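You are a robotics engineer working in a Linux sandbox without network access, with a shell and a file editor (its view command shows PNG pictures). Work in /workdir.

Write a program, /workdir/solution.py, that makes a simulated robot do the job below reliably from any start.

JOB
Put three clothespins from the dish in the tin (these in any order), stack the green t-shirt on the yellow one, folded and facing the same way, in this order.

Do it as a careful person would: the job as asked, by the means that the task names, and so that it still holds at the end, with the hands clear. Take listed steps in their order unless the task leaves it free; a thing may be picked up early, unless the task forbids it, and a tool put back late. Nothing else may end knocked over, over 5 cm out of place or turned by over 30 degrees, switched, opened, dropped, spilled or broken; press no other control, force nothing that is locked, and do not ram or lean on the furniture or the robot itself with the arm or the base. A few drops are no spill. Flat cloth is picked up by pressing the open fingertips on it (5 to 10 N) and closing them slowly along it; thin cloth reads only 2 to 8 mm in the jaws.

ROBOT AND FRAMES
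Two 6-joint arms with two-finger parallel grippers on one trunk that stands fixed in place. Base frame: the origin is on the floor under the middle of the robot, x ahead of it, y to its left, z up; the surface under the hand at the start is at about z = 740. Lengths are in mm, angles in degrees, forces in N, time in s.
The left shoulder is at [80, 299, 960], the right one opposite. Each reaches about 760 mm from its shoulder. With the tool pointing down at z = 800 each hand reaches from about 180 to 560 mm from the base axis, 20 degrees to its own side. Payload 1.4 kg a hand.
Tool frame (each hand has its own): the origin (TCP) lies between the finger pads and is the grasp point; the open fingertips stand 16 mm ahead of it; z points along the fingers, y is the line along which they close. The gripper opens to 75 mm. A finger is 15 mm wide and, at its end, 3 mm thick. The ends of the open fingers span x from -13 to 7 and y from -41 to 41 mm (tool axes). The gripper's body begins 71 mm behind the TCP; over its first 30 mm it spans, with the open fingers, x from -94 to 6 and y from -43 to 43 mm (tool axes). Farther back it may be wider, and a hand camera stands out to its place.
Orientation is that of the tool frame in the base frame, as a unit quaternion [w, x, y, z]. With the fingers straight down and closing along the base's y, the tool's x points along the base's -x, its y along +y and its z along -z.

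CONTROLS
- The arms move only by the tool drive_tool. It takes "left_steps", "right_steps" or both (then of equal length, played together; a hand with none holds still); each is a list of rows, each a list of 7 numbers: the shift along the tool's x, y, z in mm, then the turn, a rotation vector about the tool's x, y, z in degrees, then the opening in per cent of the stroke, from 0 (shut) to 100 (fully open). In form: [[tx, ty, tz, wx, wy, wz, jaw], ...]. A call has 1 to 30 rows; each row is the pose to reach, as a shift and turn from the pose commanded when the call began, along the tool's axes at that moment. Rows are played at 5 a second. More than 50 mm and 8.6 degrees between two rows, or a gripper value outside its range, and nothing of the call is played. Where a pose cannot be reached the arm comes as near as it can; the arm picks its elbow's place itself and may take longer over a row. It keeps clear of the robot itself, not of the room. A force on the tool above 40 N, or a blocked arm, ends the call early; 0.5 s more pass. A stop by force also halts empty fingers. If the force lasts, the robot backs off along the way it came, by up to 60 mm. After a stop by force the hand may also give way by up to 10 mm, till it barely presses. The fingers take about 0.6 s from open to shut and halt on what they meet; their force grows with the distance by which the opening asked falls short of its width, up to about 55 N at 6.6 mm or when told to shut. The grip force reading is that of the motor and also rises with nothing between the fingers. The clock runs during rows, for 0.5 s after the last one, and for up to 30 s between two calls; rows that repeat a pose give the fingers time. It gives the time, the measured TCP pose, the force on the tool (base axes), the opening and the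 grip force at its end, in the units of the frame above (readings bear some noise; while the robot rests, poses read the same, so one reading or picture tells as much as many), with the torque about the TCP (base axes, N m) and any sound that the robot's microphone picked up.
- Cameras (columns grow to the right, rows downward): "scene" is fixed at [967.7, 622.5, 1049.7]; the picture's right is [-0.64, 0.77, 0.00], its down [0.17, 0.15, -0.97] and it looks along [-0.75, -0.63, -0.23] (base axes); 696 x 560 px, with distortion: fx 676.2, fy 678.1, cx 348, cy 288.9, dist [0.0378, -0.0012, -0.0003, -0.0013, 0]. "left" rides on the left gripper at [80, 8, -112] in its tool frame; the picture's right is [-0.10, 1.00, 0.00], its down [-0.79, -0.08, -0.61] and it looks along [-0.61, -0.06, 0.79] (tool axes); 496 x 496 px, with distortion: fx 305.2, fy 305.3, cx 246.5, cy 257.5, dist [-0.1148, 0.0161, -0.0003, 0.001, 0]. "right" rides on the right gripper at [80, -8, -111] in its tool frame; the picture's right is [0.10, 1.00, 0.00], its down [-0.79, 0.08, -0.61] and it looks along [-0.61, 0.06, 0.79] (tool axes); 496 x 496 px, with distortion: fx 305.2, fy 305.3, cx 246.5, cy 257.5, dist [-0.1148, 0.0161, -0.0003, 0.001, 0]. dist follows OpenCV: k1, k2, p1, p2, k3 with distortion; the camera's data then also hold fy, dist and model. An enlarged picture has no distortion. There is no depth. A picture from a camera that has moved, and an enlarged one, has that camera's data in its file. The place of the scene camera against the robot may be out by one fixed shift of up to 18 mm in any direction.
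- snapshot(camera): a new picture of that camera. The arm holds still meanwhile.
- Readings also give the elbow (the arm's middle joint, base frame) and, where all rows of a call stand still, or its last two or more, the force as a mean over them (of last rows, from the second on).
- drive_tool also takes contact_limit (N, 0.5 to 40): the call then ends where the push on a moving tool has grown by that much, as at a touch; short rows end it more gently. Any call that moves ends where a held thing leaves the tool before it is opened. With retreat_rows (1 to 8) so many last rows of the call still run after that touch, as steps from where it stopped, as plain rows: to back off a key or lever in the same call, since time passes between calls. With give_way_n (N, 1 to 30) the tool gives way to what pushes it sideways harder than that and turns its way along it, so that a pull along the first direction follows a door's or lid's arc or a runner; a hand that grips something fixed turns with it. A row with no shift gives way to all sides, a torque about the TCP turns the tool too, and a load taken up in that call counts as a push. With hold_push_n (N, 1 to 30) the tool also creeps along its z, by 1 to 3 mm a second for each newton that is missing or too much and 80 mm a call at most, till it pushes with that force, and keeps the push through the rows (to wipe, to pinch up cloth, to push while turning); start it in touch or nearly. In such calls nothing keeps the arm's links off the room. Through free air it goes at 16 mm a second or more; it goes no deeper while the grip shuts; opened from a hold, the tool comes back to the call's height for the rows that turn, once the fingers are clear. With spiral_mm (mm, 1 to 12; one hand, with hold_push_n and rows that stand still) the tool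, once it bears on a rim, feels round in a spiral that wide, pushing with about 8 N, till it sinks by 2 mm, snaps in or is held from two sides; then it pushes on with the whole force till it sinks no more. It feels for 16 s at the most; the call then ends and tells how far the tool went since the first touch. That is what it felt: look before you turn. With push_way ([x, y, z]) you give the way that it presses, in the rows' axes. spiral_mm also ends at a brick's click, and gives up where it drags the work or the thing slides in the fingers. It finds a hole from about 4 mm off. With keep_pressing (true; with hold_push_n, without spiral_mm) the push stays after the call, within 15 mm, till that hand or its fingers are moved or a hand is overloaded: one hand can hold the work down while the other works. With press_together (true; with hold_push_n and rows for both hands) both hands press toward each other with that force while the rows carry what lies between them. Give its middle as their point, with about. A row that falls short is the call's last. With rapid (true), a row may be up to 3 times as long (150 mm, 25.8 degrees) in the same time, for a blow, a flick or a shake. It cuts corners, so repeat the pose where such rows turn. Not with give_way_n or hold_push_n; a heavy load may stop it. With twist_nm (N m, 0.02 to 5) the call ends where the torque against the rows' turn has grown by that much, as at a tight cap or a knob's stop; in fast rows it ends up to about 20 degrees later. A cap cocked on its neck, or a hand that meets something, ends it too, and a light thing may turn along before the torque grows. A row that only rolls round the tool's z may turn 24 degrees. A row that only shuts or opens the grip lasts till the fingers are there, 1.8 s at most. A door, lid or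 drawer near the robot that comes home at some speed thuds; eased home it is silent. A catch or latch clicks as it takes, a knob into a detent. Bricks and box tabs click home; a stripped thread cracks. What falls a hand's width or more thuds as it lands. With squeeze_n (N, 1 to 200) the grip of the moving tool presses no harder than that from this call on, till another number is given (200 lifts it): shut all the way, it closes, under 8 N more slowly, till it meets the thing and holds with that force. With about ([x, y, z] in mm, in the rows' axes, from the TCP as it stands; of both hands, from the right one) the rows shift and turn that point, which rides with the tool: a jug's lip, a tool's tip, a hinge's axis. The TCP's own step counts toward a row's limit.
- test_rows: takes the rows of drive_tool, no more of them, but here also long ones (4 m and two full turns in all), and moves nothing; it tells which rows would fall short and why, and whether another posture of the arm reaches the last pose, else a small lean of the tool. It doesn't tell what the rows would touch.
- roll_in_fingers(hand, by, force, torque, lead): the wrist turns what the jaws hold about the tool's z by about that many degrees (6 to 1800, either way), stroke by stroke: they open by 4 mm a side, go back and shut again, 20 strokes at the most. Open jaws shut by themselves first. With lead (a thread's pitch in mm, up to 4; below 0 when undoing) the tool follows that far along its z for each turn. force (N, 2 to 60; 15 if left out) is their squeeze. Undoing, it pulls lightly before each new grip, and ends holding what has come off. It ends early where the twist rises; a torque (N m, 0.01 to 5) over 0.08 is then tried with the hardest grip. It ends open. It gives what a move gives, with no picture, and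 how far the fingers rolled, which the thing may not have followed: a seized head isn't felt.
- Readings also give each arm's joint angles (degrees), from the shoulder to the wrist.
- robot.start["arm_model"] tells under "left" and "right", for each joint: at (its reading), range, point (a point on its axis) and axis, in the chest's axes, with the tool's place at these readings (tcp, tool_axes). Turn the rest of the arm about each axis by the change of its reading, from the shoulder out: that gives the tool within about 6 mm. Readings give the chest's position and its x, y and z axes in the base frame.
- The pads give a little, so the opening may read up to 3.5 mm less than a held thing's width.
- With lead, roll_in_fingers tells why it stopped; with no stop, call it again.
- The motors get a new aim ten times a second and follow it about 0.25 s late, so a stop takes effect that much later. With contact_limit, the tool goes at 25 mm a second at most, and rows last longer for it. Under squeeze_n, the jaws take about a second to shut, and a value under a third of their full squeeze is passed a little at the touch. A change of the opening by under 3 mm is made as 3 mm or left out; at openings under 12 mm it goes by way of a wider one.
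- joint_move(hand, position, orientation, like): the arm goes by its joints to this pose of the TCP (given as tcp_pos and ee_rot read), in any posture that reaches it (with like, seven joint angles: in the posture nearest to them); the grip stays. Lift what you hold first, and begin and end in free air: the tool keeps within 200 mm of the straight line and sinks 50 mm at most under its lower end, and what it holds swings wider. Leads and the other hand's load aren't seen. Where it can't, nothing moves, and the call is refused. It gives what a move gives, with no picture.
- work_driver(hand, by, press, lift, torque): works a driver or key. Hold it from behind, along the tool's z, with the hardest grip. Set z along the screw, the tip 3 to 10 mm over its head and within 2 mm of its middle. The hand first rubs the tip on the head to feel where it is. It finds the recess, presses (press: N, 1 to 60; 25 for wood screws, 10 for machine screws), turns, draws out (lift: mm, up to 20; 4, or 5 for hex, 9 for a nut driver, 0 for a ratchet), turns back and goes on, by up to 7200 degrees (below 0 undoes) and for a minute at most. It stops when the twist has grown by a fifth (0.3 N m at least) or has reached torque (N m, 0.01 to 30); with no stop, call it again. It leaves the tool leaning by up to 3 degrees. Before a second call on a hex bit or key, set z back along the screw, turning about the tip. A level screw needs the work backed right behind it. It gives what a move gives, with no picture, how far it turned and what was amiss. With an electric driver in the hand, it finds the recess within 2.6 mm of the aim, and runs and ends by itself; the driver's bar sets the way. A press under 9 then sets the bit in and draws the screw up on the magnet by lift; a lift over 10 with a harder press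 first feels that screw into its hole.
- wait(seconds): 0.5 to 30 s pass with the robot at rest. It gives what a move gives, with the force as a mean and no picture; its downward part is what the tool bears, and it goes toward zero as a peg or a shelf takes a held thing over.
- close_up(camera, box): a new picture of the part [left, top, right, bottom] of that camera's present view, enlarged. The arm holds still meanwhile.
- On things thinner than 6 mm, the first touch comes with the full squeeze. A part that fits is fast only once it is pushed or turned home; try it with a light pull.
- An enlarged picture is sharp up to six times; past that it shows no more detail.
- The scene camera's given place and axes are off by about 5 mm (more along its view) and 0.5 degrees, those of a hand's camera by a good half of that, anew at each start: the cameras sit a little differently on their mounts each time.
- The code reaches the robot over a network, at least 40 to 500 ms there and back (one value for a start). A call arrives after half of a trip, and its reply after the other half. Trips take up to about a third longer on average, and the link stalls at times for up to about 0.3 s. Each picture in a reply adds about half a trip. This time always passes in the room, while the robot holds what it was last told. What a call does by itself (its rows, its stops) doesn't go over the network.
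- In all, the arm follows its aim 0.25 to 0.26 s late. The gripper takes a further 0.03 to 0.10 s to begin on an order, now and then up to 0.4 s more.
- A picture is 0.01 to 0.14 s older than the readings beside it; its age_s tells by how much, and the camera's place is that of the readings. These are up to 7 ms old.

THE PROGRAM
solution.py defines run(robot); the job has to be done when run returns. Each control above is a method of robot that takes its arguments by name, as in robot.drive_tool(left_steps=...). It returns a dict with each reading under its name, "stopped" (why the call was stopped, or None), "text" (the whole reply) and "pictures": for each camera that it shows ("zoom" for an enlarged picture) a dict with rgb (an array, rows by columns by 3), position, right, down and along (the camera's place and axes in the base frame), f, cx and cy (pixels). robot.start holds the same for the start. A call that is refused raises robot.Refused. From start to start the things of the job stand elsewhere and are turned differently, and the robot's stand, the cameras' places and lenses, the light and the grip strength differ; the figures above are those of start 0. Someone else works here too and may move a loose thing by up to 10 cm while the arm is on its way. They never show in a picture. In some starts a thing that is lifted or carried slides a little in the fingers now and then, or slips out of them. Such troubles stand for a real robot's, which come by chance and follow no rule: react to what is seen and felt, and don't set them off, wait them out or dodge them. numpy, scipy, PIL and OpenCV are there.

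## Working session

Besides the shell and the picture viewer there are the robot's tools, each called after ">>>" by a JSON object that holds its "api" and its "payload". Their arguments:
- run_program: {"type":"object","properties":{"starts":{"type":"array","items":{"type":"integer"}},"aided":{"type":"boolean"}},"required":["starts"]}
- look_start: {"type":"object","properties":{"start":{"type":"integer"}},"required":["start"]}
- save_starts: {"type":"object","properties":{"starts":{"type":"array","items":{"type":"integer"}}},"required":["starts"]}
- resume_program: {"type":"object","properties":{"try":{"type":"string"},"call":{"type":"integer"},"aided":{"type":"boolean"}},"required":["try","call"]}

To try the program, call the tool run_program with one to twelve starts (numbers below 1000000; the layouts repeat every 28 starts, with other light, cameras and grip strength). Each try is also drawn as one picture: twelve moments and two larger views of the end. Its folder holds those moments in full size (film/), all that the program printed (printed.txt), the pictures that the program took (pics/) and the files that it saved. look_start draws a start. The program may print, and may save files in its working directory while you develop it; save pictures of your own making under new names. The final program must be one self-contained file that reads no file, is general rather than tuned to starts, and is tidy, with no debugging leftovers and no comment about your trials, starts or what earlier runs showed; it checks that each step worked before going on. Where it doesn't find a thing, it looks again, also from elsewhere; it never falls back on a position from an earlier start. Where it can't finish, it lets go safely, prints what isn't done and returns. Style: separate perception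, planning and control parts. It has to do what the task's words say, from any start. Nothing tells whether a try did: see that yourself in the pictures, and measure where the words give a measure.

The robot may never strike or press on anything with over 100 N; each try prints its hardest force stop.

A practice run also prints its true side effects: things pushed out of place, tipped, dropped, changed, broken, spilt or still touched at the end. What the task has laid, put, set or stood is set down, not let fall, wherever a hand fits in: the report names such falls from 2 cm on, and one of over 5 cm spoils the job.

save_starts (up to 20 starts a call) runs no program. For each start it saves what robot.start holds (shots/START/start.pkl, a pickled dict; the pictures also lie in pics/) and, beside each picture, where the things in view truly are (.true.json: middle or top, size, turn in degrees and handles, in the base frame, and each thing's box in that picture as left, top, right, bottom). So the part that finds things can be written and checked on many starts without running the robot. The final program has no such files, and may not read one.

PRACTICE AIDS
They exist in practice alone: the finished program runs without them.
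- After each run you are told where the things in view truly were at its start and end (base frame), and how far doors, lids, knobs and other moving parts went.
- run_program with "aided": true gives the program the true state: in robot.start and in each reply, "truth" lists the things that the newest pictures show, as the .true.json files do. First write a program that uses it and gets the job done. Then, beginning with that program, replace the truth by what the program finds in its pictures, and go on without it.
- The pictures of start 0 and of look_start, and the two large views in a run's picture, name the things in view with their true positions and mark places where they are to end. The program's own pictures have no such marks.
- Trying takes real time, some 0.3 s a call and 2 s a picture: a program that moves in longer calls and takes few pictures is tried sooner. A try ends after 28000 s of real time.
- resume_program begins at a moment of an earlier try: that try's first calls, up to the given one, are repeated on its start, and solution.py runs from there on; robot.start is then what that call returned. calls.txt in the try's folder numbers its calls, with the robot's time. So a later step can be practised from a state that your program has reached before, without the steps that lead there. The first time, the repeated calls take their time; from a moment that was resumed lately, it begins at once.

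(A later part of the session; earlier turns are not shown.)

```bash
cd /workdir; cat src/60_job* exp/dev.py
```

```text
# ----------------------------------------------------------------------------
# The job's steps
# ----------------------------------------------------------------------------

class PinJob:
    """Moves three pins into the tin."""

    COUNT = 3

    def __init__(self, worker):
        self.worker, self.arms, self.scene = worker, worker.arms, worker.scene

    def do(self):
        placed = 0
        for _ in range(4 * self.COUNT):
            if placed >= self.COUNT and self.count() >= self.COUNT:
                return
            pin = self.find_loose_pin()
            if pin is None:
                break
            try:
                self.move(pin, placed)
                placed += 1
            except self.worker.troubles as trouble:
                print(f"Trying again: {trouble}.")
                self.back_off()
        if self.count() < self.COUNT - (placed >= self.COUNT):
            raise Failure("not all three clothespins are seen in the tin")

    def view_over(self, spot):
        self.worker.make_room(["left"])
        return self.worker.view_from("left", at_height(spot - [25, 0], 965), 0, 0)

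    def count(self):
        """How many pins are seen in the tin."""
        view = self.view_over(self.scene.tin.middle)
        self.find_tin([view])
        return round(pins_inside(view, self.scene.tin))

    def find_loose_pin(self):
        """The nearest pin outside of the tin; looks at the dish first, and then all round it."""
        tin, dish = self.scene.tin.middle, self.scene.dish.middle
        for spot in (dish, tin, (tin + dish) / 2 - [0, 170], (tin + dish) / 2 + [0, 150]):
            loose = [pin for pin in find_pins(self.view_over(spot)) if self.scene.tin.distance(pin.middle) > 0]
            if loose:
                return min(loose, key=lambda pin: pin.middle[0])
        return None

    def find_tin(self, views):
        """Brings the tin's place up to date, with more views if it does not seem to be where it was."""
        known, hand = self.scene.tin, views[0].hand
        tin = find_container(views, TIN, around(known.middle, 130), 0.3)
        if tin is None or np.linalg.norm(tin.middle - known.middle) > 12:
            for across, yaw in ((70, -30), (-70, 30)):
                pose = looking(hand, at_height(known.middle + [10, across], 950), 0, yaw)
                self.arms.move({hand: [pose._replace(opening=self.arms.aim[hand].opening)]}, rest=1)
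                views = views + [self.worker.view(hand)]
            tin = find_container(views, TIN, around(known.middle, 160), 0.55)
        if tin is None:
            raise Failure("the tin is not to be seen")
        self.scene.tin = tin._replace(yaw=known.yaw + wrap(tin.yaw - known.yaw, 180))

    def move(self, pin, number):
        hand, grip = self.aim_at(pin)
        arms = self.arms
        arms.move({hand: [shifted(grip, UP * 30)]})
        arms.move({hand: [shifted(grip, UP * -3)]}, speed=70, rest=1)
        rise = arms.point(hand)[2] - grip.point[2]
        if rise > 13:
            raise Failure("a finger came down on a clothespin")
        grip = shifted(grip, UP * max(rise - 0.5, -2), 0.0)
        arms.move({hand: [shifted(grip, grip.axes[:, 0] * (k % 2) * 1.5) for k in range(1, 9)]}, squeeze_n=30)
        arms.move({hand: [shifted(grip, UP * 70)]}, speed=150)
        self.check_grip(hand)
        arms.move({hand: [shifted(plan_pin_place(hand, self.scene.tin, number), UP * 85)]}, speed=180, rest=1)
        self.find_tin([self.worker.view(hand)])
        place = self.worker.level(hand, plan_pin_place(hand, self.scene.tin, number))
        arms.move({hand: [shifted(place, UP * 60), shifted(place, UP * 20)]}, speed=110, rest=1)
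        self.check_grip(hand)
        if arms.point(hand)[2] > place.point[2] + 26:
            raise Failure("the clothespin did not go into the tin")
        arms.move({hand: [place]}, speed=50, rest=1)
        opening = arms.opening(hand) + 11
        arms.move({hand: [shifted(place, UP * dz, opening) for dz in (1.5, 0, 1.5, 25, 100)]}, squeeze_n=200)

    def aim_at(self, pin):
        """Hovers over a pin till a look from there finds it under the fingers."""
        for _ in range(4):
            hand, grip = plan_pin_grip(pin, [self.scene.tin])
            self.worker.make_room([hand])
            self.arms.move({hand: [shifted(self.worker.level(hand, grip), UP * 95, STROKE)]}, rest=1)
            seen = [other for other in find_pins(self.worker.view(hand)) if self.scene.tin.distance(other.middle) > 0]
            if not seen:
                break
            expected, pin = pin, min(seen, key=lambda other: np.linalg.norm(other.middle - pin.middle))
            hand_now, grip = plan_pin_grip(pin, [self.scene.tin])
            if hand_now == hand and np.linalg.norm(pin.middle - expected.middle) < 25:
                return hand, self.worker.level(hand, grip)
        raise Failure("a clothespin is not where it was")

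    def check_grip(self, hand):
        if not 6 < self.arms.opening(hand) < 27:
            raise Failure("the hand holds no clothespin")

    def back_off(self):
        """Sets down a pin that is still held, on the free table, and lifts the hands."""
        arms = self.arms
        for hand in self.worker.holders():
            spot = np.array([self.scene.tin.middle[0] + 60, self.scene.lane()[1] - 60])
            down = self.worker.level(hand, tips_at(spot, TABLE_Z + 4, tool_axes(bearing(hand, spot))))
            arms.move({hand: [arms.step(hand, UP * 70), shifted(down, UP * 90), down]}, speed=100)
        arms.move({hand: [arms.step(hand, UP * dz, max(arms.opening(hand), 30)) for dz in (2, 0, max(900 - arms.aim[hand].point[2], 2))]
                   for hand in HANDS}, squeeze_n=200)


class ShirtJob:
    """Spreads the green shirt face down, folds it and lays it on the pile."""

    SIDE_FOLD, HEM_FOLD = 92.0, 66.0    # half widths at the chest and at the hem
    HEM_TRAVEL = 350.0
    MOST_STEPS = 30

    def __init__(self, worker):
        self.worker, self.arms, self.scene = worker, worker.arms, worker.scene
        self.bed, self.home = plan_bed(self.scene), None
        self.holds, self.pick_ups = [], 0

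    def do(self):
        for _ in range(self.MOST_STEPS):
            try:
                shirt = self.worker.look_at_shirt()
                flat = self.ready_to_fold(shirt)
                if flat is None:
                    self.spread(shirt)
                    continue
                self.holds = []
                self.fold_sides(shirt, flat)
                self.fold_hem(flat.yaw)
                self.stack(flat.yaw)
                return
            except self.worker.troubles as trouble:
                print(f"Trying again: {trouble}.")
                self.worker.put_down()
        raise Failure("the green t-shirt is not folded and stacked")

    # Spreading

    def ready_to_fold(self, shirt):
        """The shirt's place if it lies flat and face down on its bed, else None."""
        flat, misfit = fit_flat(shirt, 0, (self.bed.yaw,))
        body_misfit = fit_flat(shirt, 270, (flat.yaw,))[1]
        patience = 1.3 if self.holds[-2:] == ["hem"] * 2 else 1.0
        on_bed = abs(flat.yaw - self.bed.yaw) < 12 and np.linalg.norm(flat.collar - self.bed.collar) < 50
        if on_bed and misfit < 10 * patience and body_misfit < 6.5 * patience and not shirt.shows_print():
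            return flat
        return None

    def spread(self, shirt):
        """Lifts the shirt by the best hold that it offers and lays it out; starts afresh where that leads nowhere."""
        worker, bed = self.worker, self.bed
        name, pinches = plan_hold(shirt, self.scene.obstacles()) or (None, None)
        if name is None or len(self.holds) >= 8 or self.holds[-3:] == [name] * 3:
            self.open_up(shirt)
            return
        self.holds.append(name)
        worker.pinch(pinches)
        if name == "hem":
            worker.lift(bed.place(260, 0), 220)
            worker.carry_abreast([(bed.place(110, 0), 1190, 220, 45)])
            worker.lay_away(worker.stretch(bed.place(110, 0), 1190, 235, 45), bed)
        else:
            middle = np.array([470.0, np.clip(self.scene.lane_middle(), -70, 70)])
            worker.lift(middle, 240)
            worker.carry_abreast([(middle, 1250, 250, 75)])
            worker.lay_toward(worker.stretch(middle, 1250, 275, 75), 310 if name == "ends" else 370, 305)

    def open_up(self, shirt):
        """Hangs the shirt from a tip, takes its lowest corner as well, and lays it out between the two."""
        worker = self.worker
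        holder, pinch = plan_pick_up(shirt, self.scene.obstacles(), self.pick_ups % 3)
        self.holds, self.pick_ups = [], self.pick_ups + 1
        worker.hang_up(holder, pinch, shirt)
        length = worker.take_lowest(holder)
        middle = np.array([470.0, np.clip(self.scene.lane_middle(), -70, 70)])
        gap = np.clip(0.75 * length, 200, 330)
        worker.carry_abreast([(middle, 1270, gap, 80, 80)])
        worker.lay_toward(worker.stretch(middle, 1270, max(gap, length - 20), 80, 80), 310, 320, 80)

    # Folding

    def fold_sides(self, shirt, flat):
        hem = shirt.edge(flat.place(340, 0), flat.axes()[0])
        for hand in HANDS:
            self.fold_in(hand, shirt, flat, hem - flat.axes()[0] * 22, self.HEM_FOLD, opening=28.0, inset=6, rise=0.9, sweep=22)
        for hand in HANDS:
            self.fold_in(hand, shirt, flat, hem - flat.axes()[0] * 305, self.SIDE_FOLD, opening=36.0, inset=10, rise=0.65, sweep=45)

    def fold_in(self, hand, shirt, flat, middle, half_width, opening, inset, rise, sweep):
        """Folds the edge that lies abreast of a place on the shirt's middle line in, along a line at half_width."""
        outward = flat.axes()[1] * SIDE[hand]
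        pinch = plan_pinch(hand, shirt.edge(middle, outward) - outward * inset, -outward, opening,
                           flat.yaw, 25, self.scene.obstacles(), deepest=60)
        self.worker.pinch({hand: pinch})
        travel = 2 * ((pinch.spot - middle) @ outward - half_width) - 16
        self.worker.fold_over({hand: -outward * travel}, rise, 6, sweep, opening * 2 / 3)

    def fold_hem(self, yaw):
        """Folds the strip's hem up to its shoulders."""
        worker, along, across = self.worker, heading(yaw), heading(yaw + 90)
        strip = worker.look_at_shirt(TABLE_Z + 10)
        if not 150 < strip.box(yaw).size[1] < 220:
            raise Failure("the t-shirt's sides are not folded in")
        outward = {hand: unit(along + across * SIDE[hand]) for hand in HANDS}
        worker.pinch({hand: plan_pinch(hand, strip.tip(way) - way * 18, -way, 46.0, yaw - SIDE[hand] * 55, 10,
                                       self.scene.obstacles(), least_lean=45) for hand, way in outward.items()})
        worker.fold_over({hand: -along * self.HEM_TRAVEL for hand in HANDS}, 0.65, 14, 45, 24.0,
                         {hand: tool_axes(yaw - SIDE[hand] * 80, 42) for hand in HANDS})

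    # Stacking

    def stack(self, yaw):
        middle, gap = self.find_fold(self.worker.look_at_shirt(TABLE_Z + 15), yaw)
        if self.fetch_pile(gap):
            middle, gap = self.find_fold(self.worker.look_at_shirt(TABLE_Z + 15), yaw)
        self.turn_onto_pile(middle, yaw, gap)
        self.return_pile()
        self.check_stack()

    def find_fold(self, packet, yaw):
        """The middle between the two places at which to take the packet's fold, and their distance."""
        along, across = heading(yaw), heading(yaw + 90)
        below = packet.edge(packet.middle, along) - along * 25
        left, right = (packet.edge(below, across * side) for side in (1, -1))
        width = np.linalg.norm(left - right)
        if not 135 < width < 220:
            raise Failure("the t-shirt is not folded square")
        return (left + right) / 2 + along * 13, max(width - 38, 118)

    def fetch_pile(self, gap):
        """Finds the pile and slides it within reach; tells whether it had to be slid."""
        for pushes in range(4):
            self.find_pile()
            shift = plan_pile_shift(self.scene.pile, gap - 10)
            if not shift.any():
                return pushes > 0
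            self.worker.push_pile(shift + unit(shift) * 10)
        raise Failure("the pile does not come within reach")

    def return_pile(self):
        way_home = self.home - self.scene.pile.middle
        if np.linalg.norm(way_home) > 25:
            self.worker.push_pile(way_home + unit(way_home) * 4)

    def views_of_pile(self):
        self.worker.make_room(["right"])
        pile = self.scene.pile
        return [self.worker.view_from("right", at_height(pile.place(along, across), 1010), 0, pile.yaw + yaw)
                for along, across, yaw in ((-10, 0, 0), (50, 50, -20), (50, -50, 20))]

    def find_pile(self):
        pile = find_slab(self.views_of_pile(), "yellow", PILE, around(self.scene.pile.middle, 200), 0.3)
        if pile is None:
            raise Failure("the yellow t-shirt is not to be seen")
        self.scene.pile = pile
        if self.home is None:
            self.home = pile.middle

    def turn_onto_pile(self, middle, yaw, gap):
        """Lifts the packet by the corners of its fold, and lays it on the pile with its front up."""
        worker, pile = self.worker, self.scene.pile
        worker.pinch({hand: Pinch(step, step.point[:2], 0) for hand, step in hold_fold(middle, TABLE_Z + 3, yaw, gap, 50.0).items()})
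        worker.carry_both([hold_fold(middle - heading(yaw) * back, TABLE_Z + height, yaw, gap)
                           for back, height in ((35, 90), (100, 190), (135, 255), (115, 305))], speed=150)
        worker.carry_both(plan_lay_on_pile(pile, gap), speed=120)
        worker.let_go({hand: -heading(pile.yaw) * 22 for hand in HANDS}, 30.0)

    def check_stack(self):
        pile = self.scene.pile
        shirt = find_shirt(self.views_of_pile(), pile.top + 12)
        if shirt is None:
            raise Failure("the green t-shirt is not on the pile")
        box = shirt.box(pile.yaw)
        print("stack", pile.local(box.middle), box.size)


def run(robot):
    worker = Worker(robot)
    try:
        worker.survey()
    except worker.troubles as trouble:
        print(f"Nothing is done: {trouble}.")
        return
    for job in (PinJob, ShirtJob):
        try:
            job(worker).do()
        except worker.troubles as trouble:
            print(f"Not done: {trouble}.")
    worker.put_down()
    worker.make_room([])


# ---- development harness ----
import pickle, time, builtins, traceback, sys
np.set_printoptions(precision=1, suppress=True, linewidth=200)
CAP = [580]
_LOG = open('log.txt', 'w'); _R = [None]; _N = [0]
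def log(*a): builtins.print(*a, file=_LOG, flush=True)
def print(*a): log('PRINT', *a); builtins.print(f'[{_R[0].n}]', *a)
def who(k=2): return sys._getframe(k).f_code.co_name
def tr():
    t = _R[0].truth.get('green t-shirt')
    return t and {k: t.get(k) for k in ('own_corners', 'neck', 'lies_open', 'top_z')}
class Recorder:
    def __init__(s, robot):
        s.robot, s.start, s.Refused, s.calls, s.last = robot, robot.start, robot.Refused, [], robot.start
        s.truth = {t['name']: t for t in robot.start.get('truth', [])}; s.t0 = time.time(); s.n = 0
        pickle.dump({k: v for k, v in robot.start.items() if k != 'pictures'}, open('start.pkl', 'wb'))
    def __getattr__(s, name):
        def call(**kw):
            if s.last['time_s'] - s.start['time_s'] > CAP[0]: raise RuntimeError('time cap')
            try: rep = getattr(s.robot, name)(**kw)
            except s.Refused as e: log('REFUSED', name, e); raise
            s.n += 1
            for t in rep.get('truth', []): s.truth[t['name']] = t
            if 'left_tcp_pos' in rep:
                s.last = rep; st = [f.name for f in traceback.extract_stack() if f.name not in ('move', '_play', 'call', 'carry', 'carry_abreast', 'carry_both', 'wrapped')][-2:]
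                log(f"#{s.n} t={rep['time_s']} real={time.time()-s.t0:.0f} {'/'.join(st)} r{max([len(v) for k, v in kw.items() if k.endswith('_steps')] + [0])}",
                    *[f"{h[0].upper()} {np.array(rep[h+'_tcp_pos']).round()} w{rep[h+'_grip_width']} F{np.linalg.norm(rep[h+'_wrist_force']):.0f}" for h in HANDS if h + '_steps' in kw], rep['stopped'] or '')
            s.calls.append((name, kw, {k: v for k, v in rep.items() if k != 'pictures'},
                            {c: {k: v for k, v in p.items() if k != 'rgb'} for c, p in rep.get('pictures', {}).items()}))
            return rep
        return call
    def dump(s): pickle.dump(s.calls, open('log.pkl', 'wb'))
def ortho(views, z=745):
    acc, wt = 0, 0
    for v in views:
        L = from_above(v, np.dstack([cv2.distanceTransform(v.clear.astype(np.uint8), cv2.DIST_L2, 3).clip(0, 25) / 25, v.rgb]), z)
        w = L[..., 0] * np.exp(-np.linalg.norm(GRID - v.position[:2], axis=-1) / 25.)
        acc = acc + L[..., 1:] * w[..., None]; wt = wt + w
    return np.ascontiguousarray((acc / np.maximum(wt, 1e-30)[..., None])[..., ::-1].astype(np.uint8))
def after(owner, name, hook):
    old = owner[name] if isinstance(owner, dict) else getattr(owner, name)
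    def wrapped(*a, **k):
        r = old(*a, **k)
        try: hook(r, *a, **k)
        except Exception: log('hook', name, traceback.format_exc()[-400:])
        return r
    owner.__setitem__(name, wrapped) if isinstance(owner, dict) else setattr(owner, name, wrapped)
_TOP = {}
def _save_top(): cv2.imwrite(_TOP['file'], _TOP['im'][::-1, ::-1][60:380, _TOP['c'] - 160:_TOP['c'] + 160])
def _mark(p, c=(0, 255, 255)):
    if _TOP: cv2.drawMarker(_TOP['im'], tuple(int(x) for x in grid_cells(np.array(p)[:2])), c, cv2.MARKER_CROSS, 8, 1); _save_top()
def _on_shirt(sil, views, z):
    if sil is None: return log('LOOK none')
    tag = [f.name for f in traceback.extract_stack() if f.name not in ('wrapped', 'look_at_shirt', '_on_shirt')][-1]
    _N[0] += 1; im = ortho(views, z); t = tr()
    cv2.polylines(im, [grid_cells(sil.outline).astype(np.int32)], True, (255, 255, 255), 1)
    if t and t['own_corners']:
        for p, c in zip(t['own_corners'] + [t['neck']], [(255, 0, 0), (255, 200, 0), (0, 0, 255), (255, 0, 255), (0, 0, 0)]):
            cv2.circle(im, tuple(int(c) for c in grid_cells(np.array(p[:2]))), 3, c, 1)
    _TOP.update(im=im, file=f'top{_N[0]:02d}_{tag}.jpg', c=int(np.clip(660 - grid_cells(sil.middle)[0], 160, 500))); _save_top()
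    pickle.dump(dict(mask=np.packbits(sil.mask), emblem=np.packbits(sil.emblem), unseen=np.packbits(sil.unseen), truth=t, n=_R[0].n), open(f'top{_N[0]:02d}_{tag}.pkl', 'wb'))
    log('LOOK', _N[0], tag, 'call', _R[0].n, 'area', round(sil.area), 'middle', sil.middle, 'emblem', sil.emblem.sum() * 4, t)
def _on_flat(r, shirt, start=0, yaws=()):
    log('FLAT', start, len(yaws), r[0].collar, round(r[0].yaw), round(r[1], 1))
def _on_corner(p, views, holder, height):
    ims = []; log('CORNER', p, 'holder', holder, tr())
    for v in views:
        im = np.ascontiguousarray(v.rgb[..., ::-1]); m = shirt_masks(v)[0]; im[m & ~shrunk(m, 1)] = 255
        if p is not None: cv2.circle(im, tuple(int(c) for c in v.pixels(p)), 6, (0, 0, 255), 2)
        ims.append(cv2.resize(im[::-1, ::-1], (330, 330), interpolation=cv2.INTER_AREA))
    _N[0] += 1; cv2.imwrite(f'air{_N[0]:02d}.jpg', np.hstack(ims))
_SCENE = []
def peek(tag, p, half=170, cam='scene'):
    r = _R[0]
    if cam == 'scene':
        if not _SCENE: _SCENE.append(r.snapshot(camera='scene')['pictures']['scene'])
        c = _SCENE[0]
    else: c = r.snapshot(camera=cam)['pictures'][cam]
    l = (np.array(p, float) - c['position']) @ np.column_stack([c['right'], c['down'], c['along']]); H, W = c['rgb'].shape[:2]
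    q = l[:2] / l[2]; q = q * (1 + c['dist'][0] * q @ q)
    u, v = q * c['f'] + [c['cx'], c['cy']]; rad = min(half / l[2] * c['f'], W / 2 - 2)
    u, v = np.clip(u, rad, W - rad), np.clip(v, rad * .75, H - rad * .75)
    im = r.close_up(camera=cam, box=[int(u - rad), int(v - .75 * rad), int(u + rad), int(v + .75 * rad)])['pictures']['zoom']['rgb']
    _N[0] += 1; cv2.imwrite(f'z{_N[0]:02d}_{tag}.jpg', im[..., ::-1] if cam == 'scene' else im[::-1, ::-1, ::-1])
def final_views(job):
    a = job.arms; pile = job.scene.pile
    for k, (dx, dy, z, lean, yaw) in enumerate([(-20, 0, 1010, 0, 0), (0, 170, 900, 30, -90)]):
        a.move({'right': [Step(at_height(pile.place(dx, dy), z), tool_axes(pile.yaw + yaw, lean), STROKE)]}, rest=1)
        peek(f'pile{k}', at_height(pile.middle, 795), 175, 'right')
    log('FINAL', _R[0].truth.get('green t-shirt'), _R[0].truth.get('folded yellow t-shirt'))
def variant(k):
    ShirtJob.HEM_FOLD = (58, 66, 74)[k % 3]; ShirtJob.HEM_TRAVEL = (340, 360)[k // 3 % 2]
    log('VARIANT', ShirtJob.HEM_FOLD, ShirtJob.HEM_TRAVEL, __import__('os').getcwd())
def instrument():
    G = globals()
    after(G, 'find_shirt', _on_shirt); after(G, 'fit_flat', _on_flat); after(G, 'lowest_corner', _on_corner)
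    after(G, 'lowest_height', lambda r, v, h: log('LOW', r, h))
    after(G, 'plan_bed', lambda r, s: log('BED', r))
    after(G, 'find_pins', lambda r, v: log('PINS', [(p.middle, round(p.yaw)) for p in r], [(t['centre'], t['yaw']) for t in _R[0].calls[-1][2].get('truth', []) if t['name'] == 'clothespin']))
    after(G, 'pins_inside', lambda r, v, t: log('INSIDE', round(r, 2)))
    after(G, 'fit_outline', lambda r, *a: log('FIT', r[0].size, r[0].middle, r[0].yaw, round(r[1], 2)))
    after(Worker, 'survey', lambda r, w: (log('CAL', w.scene.calibration.error, w.scene.calibration.table, 'lane', w.scene.lane(), _R[0].truth), pickle.dump(
        dict({n: getattr(w.scene, n) and tuple(getattr(w.scene, n)) for n in ('tin', 'dish', 'pile', 'basket')}, table=w.scene.calibration.table, error=w.scene.calibration.error, colour=w.scene.calibration.table_colour), open('scene.pkl', 'wb'))))
    after(Worker, 'stretch', lambda r, *a: log('TAUT', round(r), tr()))
    after(Worker, 'take_lowest', lambda r, *a: log('LENGTH', round(r)))
    old = Worker.pinch
    def wrapped(self, P):
        for h, p in P.items():
            if p: _mark(p.spot); log('PINCH', h, p.spot, p.cost)
        return old(self, P)
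    Worker.pinch = wrapped
    after(G, 'plan_hold', lambda r, *a: log('HOLD', r and r[0]))
    after(G, 'plan_pile_shift', lambda r, p, g: log('SHIFT', r, p.middle, p.yaw, g, _R[0].truth.get('folded yellow t-shirt')))
    def on_carry(r, w, routes, **k):
        if 'turn_onto_pile' in [f.name for f in traceback.extract_stack()] and w.arms.point('left')[2] > 950:
            peek('hang', (w.arms.point('left') + w.arms.point('right')) / 2 - [0, 0, 110], 200)
    after(Worker, 'carry', on_carry)
    variant(int(__import__('os').getcwd().split('start')[-1].split('_')[0]))
    after(ShirtJob, 'check_stack', lambda r, j, *a: final_views(j))
_run = run
def run(robot):
    rec = _R[0] = Recorder(robot); instrument()
    try: globals().get('go', _run)(rec)
    except Exception: log(traceback.format_exc()); builtins.print(traceback.format_exc()[-300:])
    finally: rec.dump()
```

```bash
cd /workdir; cat tools/dry.py tools/fake.py tools/pol.py tools/seq.py tools/folds.py tools/load.py tools/ed.py tools/mk.sh tools/ev.sh tools/show.py tools/looks.py; ls runs | tail -30; ls runs/$(ls runs | tail -1)
```

```text
"""kinematic dry run of the whole job on the saved layouts, with scripted perception"""
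__name__='x'; exec(open('/workdir/tools/scenes.py').read())
import traceback
st=pickle.load(open('/workdir/shots/1/start.pkl','rb'))
class Fake:
    class Refused(Exception): pass
    def __init__(s):
        s.start=st; s.r=dict(st); s.t=0; s.limit=470; s.w=18; s.P={h:(np.array(st[h+'_tcp_pos'],float),Rotation.from_quat(np.roll(st[h+'_ee_rot'],-1)).as_matrix()) for h in HANDS}
    def drive_tool(s,**kw):
        r=dict(s.r); n=len(kw.get('left_steps') or kw['right_steps']); track={h:[s.P[h]]*n for h in HANDS}
        who='/'.join([f.name for f in traceback.extract_stack() if f.name not in('move','_play','drive_tool','carry','carry_abreast','carry_both')][-2:])
        for h in HANDS:
            rows=kw.get(h+'_steps')
            if rows is None: continue
            assert 1<=len(rows)<=30 and len(rows)==n; p,R=s.P[h]; a,B=np.zeros(3),np.eye(3); track[h]=[]
            for w in rows:
                b,C=np.array(w[:3]),twist(w[3:6]); k=3 if kw.get('rapid') else 1
                assert np.linalg.norm(b-a)<=50*k and np.linalg.norm(twist_between(B,C))<=8.6*k,who; a,B=b,C
                if not reachable(h,p+R@a,R@B,-1): print('  edge',who,h,p+R@a,joint_angles(h,p+R@a,R@B))
                track[h].append((p+R@a,R@B))
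            s.P[h]=(p+R@a,R@B); r[h+'_ee_rot']=list(np.roll(Rotation.from_matrix(R@B).as_quat(),1)); r[h+'_grip_width']=max(s.w,w[6]*.75)
        best=999; hit=set()
        gaps=[np.linalg.norm(arm_points('left',Step(*L,0))[:,None]-arm_points('right',Step(*Rr,0)),axis=-1).min() for L,Rr in zip(track['left'],track['right']) if joint_angles('left',*L) is not None and joint_angles('right',*Rr) is not None]
        if min(gaps)<160: print('  arms',who,round(min(gaps)))
        for L,Rr in zip(track['left'],track['right']):
            A,B=hand_points(Step(*L,40)),hand_points(Step(*Rr,40)); best=min(best,np.linalg.norm(A[::3,None]-B[::3],axis=-1).min())
            for P in (A,B):
                for b in s.scene.obstacles():
                    if np.any((b.distance(P)==0)&(P[:,2]<b.top)): hit.add(int(b.size[0]))
        if best<35: print('  near',who,round(best))
        if hit and not any(k in who for k in('do/mv','push','turn_onto')): print('  hit',who,hit)
        for h in HANDS: r[h+'_tcp_pos']=list(s.P[h][0])
        g=r['left_tcp_pos'][1]-r['right_tcp_pos'][1]
        if 'stretch' in who and g>s.limit: r['left_tcp_pos'][1]-=g-s.limit
        s.t+=n/5+.8; r['time_s']=round(s.t,1); r['stopped']=None; s.r=r; return r
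def poly(pts,emblem=False):
    m=cv2.fillPoly(np.zeros(GRID.shape[:2],np.uint8),[np.round(grid_cells(np.array(pts,float))).astype(np.int32)],1)>0
    return Silhouette(m,m&emblem,m&False)
class V:
    def __init__(s,h): s.hand=h
Worker.view=lambda s,h:V(h)
def vf(s,h,*a): s.arms.move({h:[looking(h,*a)]},rest=1); return V(h)
Worker.view_from=vf
def main(s):
    global find_pins,find_container,pins_inside,lowest_height,lowest_corner,find_slab,find_shirt
    f=Fake(); w=Worker(f); sc=w.scene=f.scene=scene_of(s); y=sc.lane_middle(); bed=plan_bed(sc)
    for pair in FIRST_VIEWPOINTS+MORE_VIEWPOINTS: w.arms.move({h:[looking(h,*p)] for h,p in zip(HANDS,pair)})
    pins=[PIN._replace(middle=sc.dish.place(k*52,0),yaw=sc.dish.yaw+90) for k in(-1,0,1)]
    find_pins=lambda v:list(pins); find_container=lambda *a:sc.tin; pins_inside=lambda *a:3-len(pins)
    om=PinJob.move
    def mv(j,p,n): om(j,p,n); pins.pop(0)
    PinJob.move=mv; PinJob(w).do(); PinJob.move=om; t1=f.t; f.w=4
    L=iter([500]*9); cur=[0]
    def lowest_height(v,h): cur[0]=cur[0] or next(L); return h[2]-cur[0]
    def lowest_corner(v,h,z): c=cur[0]; cur[0]=0; f.limit=c-20; return h-[0,0,c-20]
    R=lambda a,b,c:[bed.place(*q) for q in((a,c),(b,c),(b,-c),(a,-c))]
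    e=min(480,sc.lane()[1]-sc.lane()[0]-60)/2+20
    e=min(e,235); diag=lambda g:poly([(310,bed.place(85,0)[1]+e),(310,bed.place(85,0)[1]-e),bed.place(390,60*g)])
    fl=lambda yaw,e=False:poly(Flat(np.array([500.,np.clip(y,-60,60)])-heading(yaw)*212,yaw).outline(),e)
    heap=poly([(490,y)+95*heading(a) for a in range(0,360,30)])
    U=poly([bed.place(*q) for q in((70,200),(110,152),(350,146),(350,-146),(110,-152),(70,-200))])
    seq=[(heap,470),(diag(1),340),(fl(90,True),290),(poly(bed.outline(),True),340),(fl(-90,True),290),(diag(-1),400),(U,290),(poly(bed.outline()),0),(poly([bed.place(*q) for q in((0,92),(200,92),(425,58),(425,-58),(200,-92),(0,-92))]),0),(poly(R(0,225,79)),0),(poly(R(0,225,79)),0)]
    def look(s,z=0):
        for x,height,lean in((290,1060,8),(480,1050,22)): s.arms.move({h:[looking(h,(x,y+SIDE[h]*135,height),lean,0)] for h in HANDS})
        sil,f.limit=seq.pop(0); return sil
    Worker.look_at_shirt=look
    find_slab=lambda *a:sc.pile; find_shirt=lambda *a:poly(sc.pile.corners())
    op2=Worker.pinch
    def pinch(s,P):
        if any(p is None or p.cost>130 for p in P.values()): print('  pinch',sys._getframe(1).f_code.co_name,{h:p and (p.spot,p.cost) for h,p in P.items()})
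        op2(s,P)
    Worker.pinch=pinch
    j=ShirtJob(w); w.troubles=()
    try:
        j.do(); w.put_down(); w.make_room([])
    except Failure: print(traceback.format_exc()[-500:])
    Worker.pinch=op2; print('start',s,'pins',round(t1),'all',round(f.t))
for s in map(int,sys.argv[1:]) if sys.argv[1:] else sorted(S): main(s)
"""kinematic dry run of solution.py's moves: checks reach and row limits"""
import sys,pickle,numpy as np,os
from scipy.spatial.transform import Rotation as Rot
os.makedirs('/tmp/f',exist_ok=True); src=open('/workdir/solution.py').read(); st=pickle.load(open('/workdir/shots/1/start.pkl','rb')); os.chdir('/tmp/f'); exec(src)
class Fake:
    class Refused(Exception): pass
    def __init__(s):
        s.start=st; s.r=dict(st); s.t=0; s.P={h:(np.array(st[h+'_tcp_pos'],float),Rot.from_quat(np.roll(st[h+'_ee_rot'],-1)).as_matrix()) for h in HANDS}
    def drive_tool(s,**kw):
        r=dict(s.r)
        for h in HANDS:
            rows=kw.get(h+'_steps')
            if rows is None: continue
            assert 1<=len(rows)<=30; p,R=s.P[h]; a,B=np.zeros(3),np.eye(3); q0=None
            for w in rows:
                b,C=np.array(w[:3]),twist(w[3:6]); k=3 if kw.get('rapid') else 1
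                assert np.linalg.norm(b-a)<=50*k and np.linalg.norm(twist_between(B,C))<=8.6*k; a,B=b,C
                if not reachable(h,p+R@a,R@B,-1): print('edge',h,p+R@a,joint_angles(h,p+R@a,R@B))
            s.P[h]=(p+R@a,R@B); r[h+'_tcp_pos']=list(p+R@a); r[h+'_ee_rot']=list(np.roll(Rot.from_matrix(R@B).as_quat(),1)); r[h+'_grip_width']=max(4,w[6]*.75); n=len(rows)
        s.t+=n/5+.8; r['time_s']=round(s.t,1); r['stopped']=None; s.r=r; return r
exec(open('tools/load.py').read()); exec(open('tools/looks.py').read())
ims=[];labs=[]
for run in sys.argv[2:]:
    L,sc=looks(run); bed=plan_bed(sc)
    class W: scene=sc; arms=None
    job=ShirtJob(W)
    for tag,vs,t in L:
        sil=find_shirt(vs,745)
        if sil is None: continue
        t0=time.time(); rd=job.ready_to_fold(sil); h=None if rd else plan_hold(sil,sc.obstacles())
        im=ortho(vs); cv2.polylines(im,[grid_cells(sil.outline).astype(np.int32)],True,(255,255,255),1)
        if t and t['own_corners']:
            for p,c in zip(t['own_corners']+[t['neck']],[(255,0,0),(255,200,0),(0,0,255),(255,0,255),(0,0,0)]): cv2.circle(im,tuple(int(c) for c in grid_cells(np.array(p[:2]))),4,c,2)
        if h:
            for hand,p in h[1].items(): cv2.drawMarker(im,tuple(int(x) for x in grid_cells(p.spot)),(0,255,255) if hand=='left' else (255,255,255),cv2.MARKER_CROSS,14,2)
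        c=int(np.clip(660-grid_cells(sil.middle)[0],160,500))
        ims.append(cv2.resize(im[::-1,::-1][90:380,c-160:c+160],None,fx=.62,fy=.62,interpolation=cv2.INTER_AREA)); labs.append(f"{tag} {'READY' if rd else h[0] if h else 'open'} {time.time()-t0:.0f}s")
mont(ims,sys.argv[1],10,1.0,labs)
"""seq.py out size RUN...: the looks of each try with the hold chosen"""
import sys,glob,cv2,re; sys.path.insert(0,'/workdir/tools'); from mont import mont
ims=[];L=[]; S=int(sys.argv[2])
key=lambda f:int(re.search(r'(\d+)',f.split('/')[-1]).group(1))
for R in sys.argv[3:]:
    info={}; cur=None
    for l in open(R+'/log.txt'):
        w=l.split()
        if not w: continue
        if w[0]=='LOOK' and w[1]!='none': cur=int(w[1]); info[cur]='#'+w[4]
        elif cur and w[0]=='HOLD': info[cur]+=' '+w[1]
        elif cur and w[0]=='TAUT': info[cur]+=' '+w[1]
        elif cur and w[0]=='PRINT' and 'stack' not in l: info[cur]+=' !'
    for f in sorted(glob.glob(R+'/top*.jpg'),key=key):
        ims.append(cv2.resize(cv2.imread(f)[20:],(S,S*300//320),interpolation=cv2.INTER_AREA)); L.append(f"{R.split('start')[1]}/{key(f)} {info.get(key(f),'')}")
mont(ims,sys.argv[1],1980//S,1.0,L)
"""folds.py out RUN...: strip, packet, hang, stack views"""
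import sys,glob,cv2,re; sys.path.insert(0,'/workdir/tools'); from mont import mont
ims=[];L=[]
key=lambda f:int(re.search(r'(\d+)',f.split('/')[-1]).group(1))
for R in sys.argv[2:]:
    F=sorted(glob.glob(R+'/top*.jpg')+glob.glob(R+'/z*.jpg'),key=key)
    h=[i for i,f in enumerate(F) if 'fold_hem' in f]
    if not h: continue
    pick=lambda t:([f for f in F[h[-1]:] if t in f] or [None])[-1]
    for f in [F[h[-1]-1] if h[-1] else None,F[h[-1]],pick('_stack.') and [f for f in F[h[-1]:] if re.search(r'top\d+_stack',f)][0],pick('hang'),pick('pile0'),pick('pile1')]:
        im=cv2.imread(f) if f else cv2.imread(F[0])*0
        k=310/im.shape[0]; im=cv2.resize(im,None,fx=k,fy=k,interpolation=cv2.INTER_AREA); c=im.shape[1]//2
        ims.append(im[:,max(c-165,0):c+165]); L.append(R.split('start')[1]+' '+(f.split('/')[-1][:-4] if f else ''))
mont(ims,sys.argv[1],6,1.0,L)
"""exec this: gives src/* and load(run) -> views (in order), truth"""
import sys,glob,pickle,json,os,time
sys.path.insert(0,'/workdir/tools'); from mont import mont
for _f in sorted(glob.glob('/workdir/src/[0-9]*.py')): exec(compile(open(_f).read(),_f,'exec'))
np.set_printoptions(precision=1,suppress=True,linewidth=190)
def load(run, most=999):
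    calls=pickle.load(open(run+'/log.pkl','rb')); s=run.split('start')[1]
    files=[f for f in sorted(glob.glob(run+'/pics/*.png'),key=lambda f:int(os.path.basename(f).split('_')[0])) if not os.path.basename(f).startswith('000')]
    last=None; views=[]; truth={}; k=0
    try: last=pickle.load(open(run+'/start.pkl','rb'))
    except Exception:
        if os.path.exists(f'/workdir/shots/{s}/start.pkl'): last=pickle.load(open(f'/workdir/shots/{s}/start.pkl','rb'))
    for n,(name,kw,rep,pics) in enumerate(calls):
        if 'left_tcp_pos' in rep: last=rep
        for t in rep.get('truth',[]):
            if t['name']=='clothespin':
                P=truth.setdefault('pins',[])
                if len(P)<3 and all(np.linalg.norm(np.array(p['centre'])-t['centre'])>10 for p in P): P.append(t)
            truth.setdefault(t['name'],t)
        for cam,p in pics.items():
            f=files[k]; k+=1
            if cam in HANDS and len(views)<most:
                assert cam in f,(f,cam)
                w,x,y,z=last[cam+'_ee_rot']
                v=View(cam,dict(p,rgb=cv2.imread(f)[...,::-1].copy()),np.array(last[cam+'_tcp_pos'],float),Rotation.from_quat([x,y,z,w]).as_matrix(),last[cam+'_joint angles'],last[cam+'_grip_width'])
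                v.n=n+1; v.truth=rep.get('truth'); views.append(v)
    return views,truth
def ortho(views, z=745):
    acc, wt = 0, 0
    for v in views:
        w = from_above(v, cv2.distanceTransform(v.clear.astype(np.uint8), cv2.DIST_L2, 3).clip(0, 25) / 25, z)
        w = w * np.exp(-np.linalg.norm(GRID - v.position[:2], axis=-1) / 25.)
        acc = acc + from_above(v, v.rgb, z) * w[..., None]; wt = wt + w
    return np.ascontiguousarray((acc / np.maximum(wt, 1e-30)[..., None])[..., ::-1].astype(np.uint8))
def sub(f,a,b):
    f='/workdir/src/'+f if not f.startswith(('/','exp','tools')) else f
    p=open(f).read(); assert p.count(a)==1,(f,p.count(a),a); open(f,'w').write(p.replace(a,b))
def between(f,a,b,new):
    f='/workdir/src/'+f if not f.startswith(('/','exp','tools')) else f
    p=open(f).read(); i=p.index(a); j=p.index(b,i+1) if b else len(p); open(f,'w').write(p[:i]+new+p[j:])
#!/bin/bash
cd /workdir; cat src/[0-9]*.py "$@" > solution.py; python3 -c "import ast;ast.parse(open('solution.py').read())"
#!/bin/bash
# events of the shirt part
sed -n '/^BED/,$p' $1/log.txt | grep -v '^FIT' | grep -v '^#' | grep -v '^  ' | sed -e "s/'own_corners'://; s/'top_z'.*//; s/\.0\([],]\)/\1/g; s/, /,/g; s/np.float64//; s/'lies_open'//; s/'neck'/n/" | cut -c1-${2:-220}
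"""show.py RUN_DIR [out] [cols] [size]: all debug pictures of one try, in order"""
import sys,glob,cv2,re; sys.path.insert(0,'/workdir/tools'); from mont import mont
R=sys.argv[1]; out=sys.argv[2] if len(sys.argv)>2 else 'v/a.jpg'; cols=int(sys.argv[3]) if len(sys.argv)>3 else 5; S=int(sys.argv[4]) if len(sys.argv)>4 else 320
F=sorted(glob.glob(R+'/top*.jpg')+glob.glob(R+'/z*.jpg')+glob.glob(R+'/air*.jpg'),key=lambda f:int(re.search(r'(\d+)',f.split('/')[-1]).group(1)))
ims=[]
for f in F:
    im=cv2.imread(f)
    if '/air' in f: im=im[:,660:]
    k=S/max(im.shape[:2]); ims.append(cv2.resize(im,None,fx=k,fy=k,interpolation=cv2.INTER_AREA))
mont(ims,out,cols,1.0,[f.split('/')[-1][:-4] for f in F])
"""exec after load.py: looks(run) -> [(tag, views, truth)], scene"""
import re
def scene_of(run):
    d=pickle.load(open(run+'/scene.pkl','rb')); sc=Scene.__new__(Scene); cal=sc.calibration=Calibration.__new__(Calibration)
    cal.table,cal.error,cal.table_colour=d['table'],d['error'],d['colour']
    for n in ('tin','dish','pile','basket'): setattr(sc,n,d[n] and Box(*d[n]))
    return sc
def looks(run):
    V,_=load(run); sc=scene_of(run); out=[]
    for f in sorted(glob.glob(run+'/top*.pkl')):
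        d=pickle.load(open(f,'rb'))
        if 'check' in f: continue
        vs=[v for v in V if v.n<=d['n']][-4:]
        out.append((run[-2:].strip('t')+'/'+os.path.basename(f)[3:5],[sc.calibration.refine(v) for v in vs],d['truth']))
    return out,sc
def sil_of(f):
    d=pickle.load(open(f,'rb')); u=lambda k:np.unpackbits(d[k])[:GRID[...,0].size].reshape(GRID.shape[:2])>0
    return Silhouette(u('mask'),u('emblem'),u('unseen')),d['truth']
019_start26
019_start27
019_start4
019_start6
019_start9
020_start0
020_start1
020_start12
020_start15
020_start19
020_start2
020_start23
020_start26
020_start27
020_start4
020_start6
020_start9
021_start15
022_start0
022_start1
022_start10
022_start12
022_start14
022_start15
022_start2
022_start23
022_start25
022_start3
022_start4
022_start5
air02.jpg
air10.jpg
air14.jpg
calls.txt
film
film.png
log.pkl
log.txt
pics
printed.txt
scene.pkl
solution.py
start.pkl
top01_do.jpg
top01_do.pkl
top03_do.jpg
top03_do.pkl
top04_do.jpg
top04_do.pkl
top05_do.jpg
top05_do.pkl
top06_do.jpg
top06_do.pkl
top07_do.jpg
top07_do.pkl
top08_do.jpg
top08_do.pkl
top09_do.jpg
top09_do.pkl
top11_do.jpg
top11_do.pkl
top12_do.jpg
top12_do.pkl
top13_do.jpg
top13_do.pkl
top15_do.jpg
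top15_do.pkl
top16_do.jpg
top16_do.pkl
```

```bash
cd /workdir; timeout 200 python3 tools/seq.py v/a.jpg 165 runs/022_start{0,1,2,3,4,5}; timeout 200 python3 tools/seq.py v/b.jpg 165 runs/022_start{10,12,14,15,23,25}; timeout 200 python3 tools/folds.py v/c.jpg runs/022_start{1,4,10,15}
```

```text
(no output)
```

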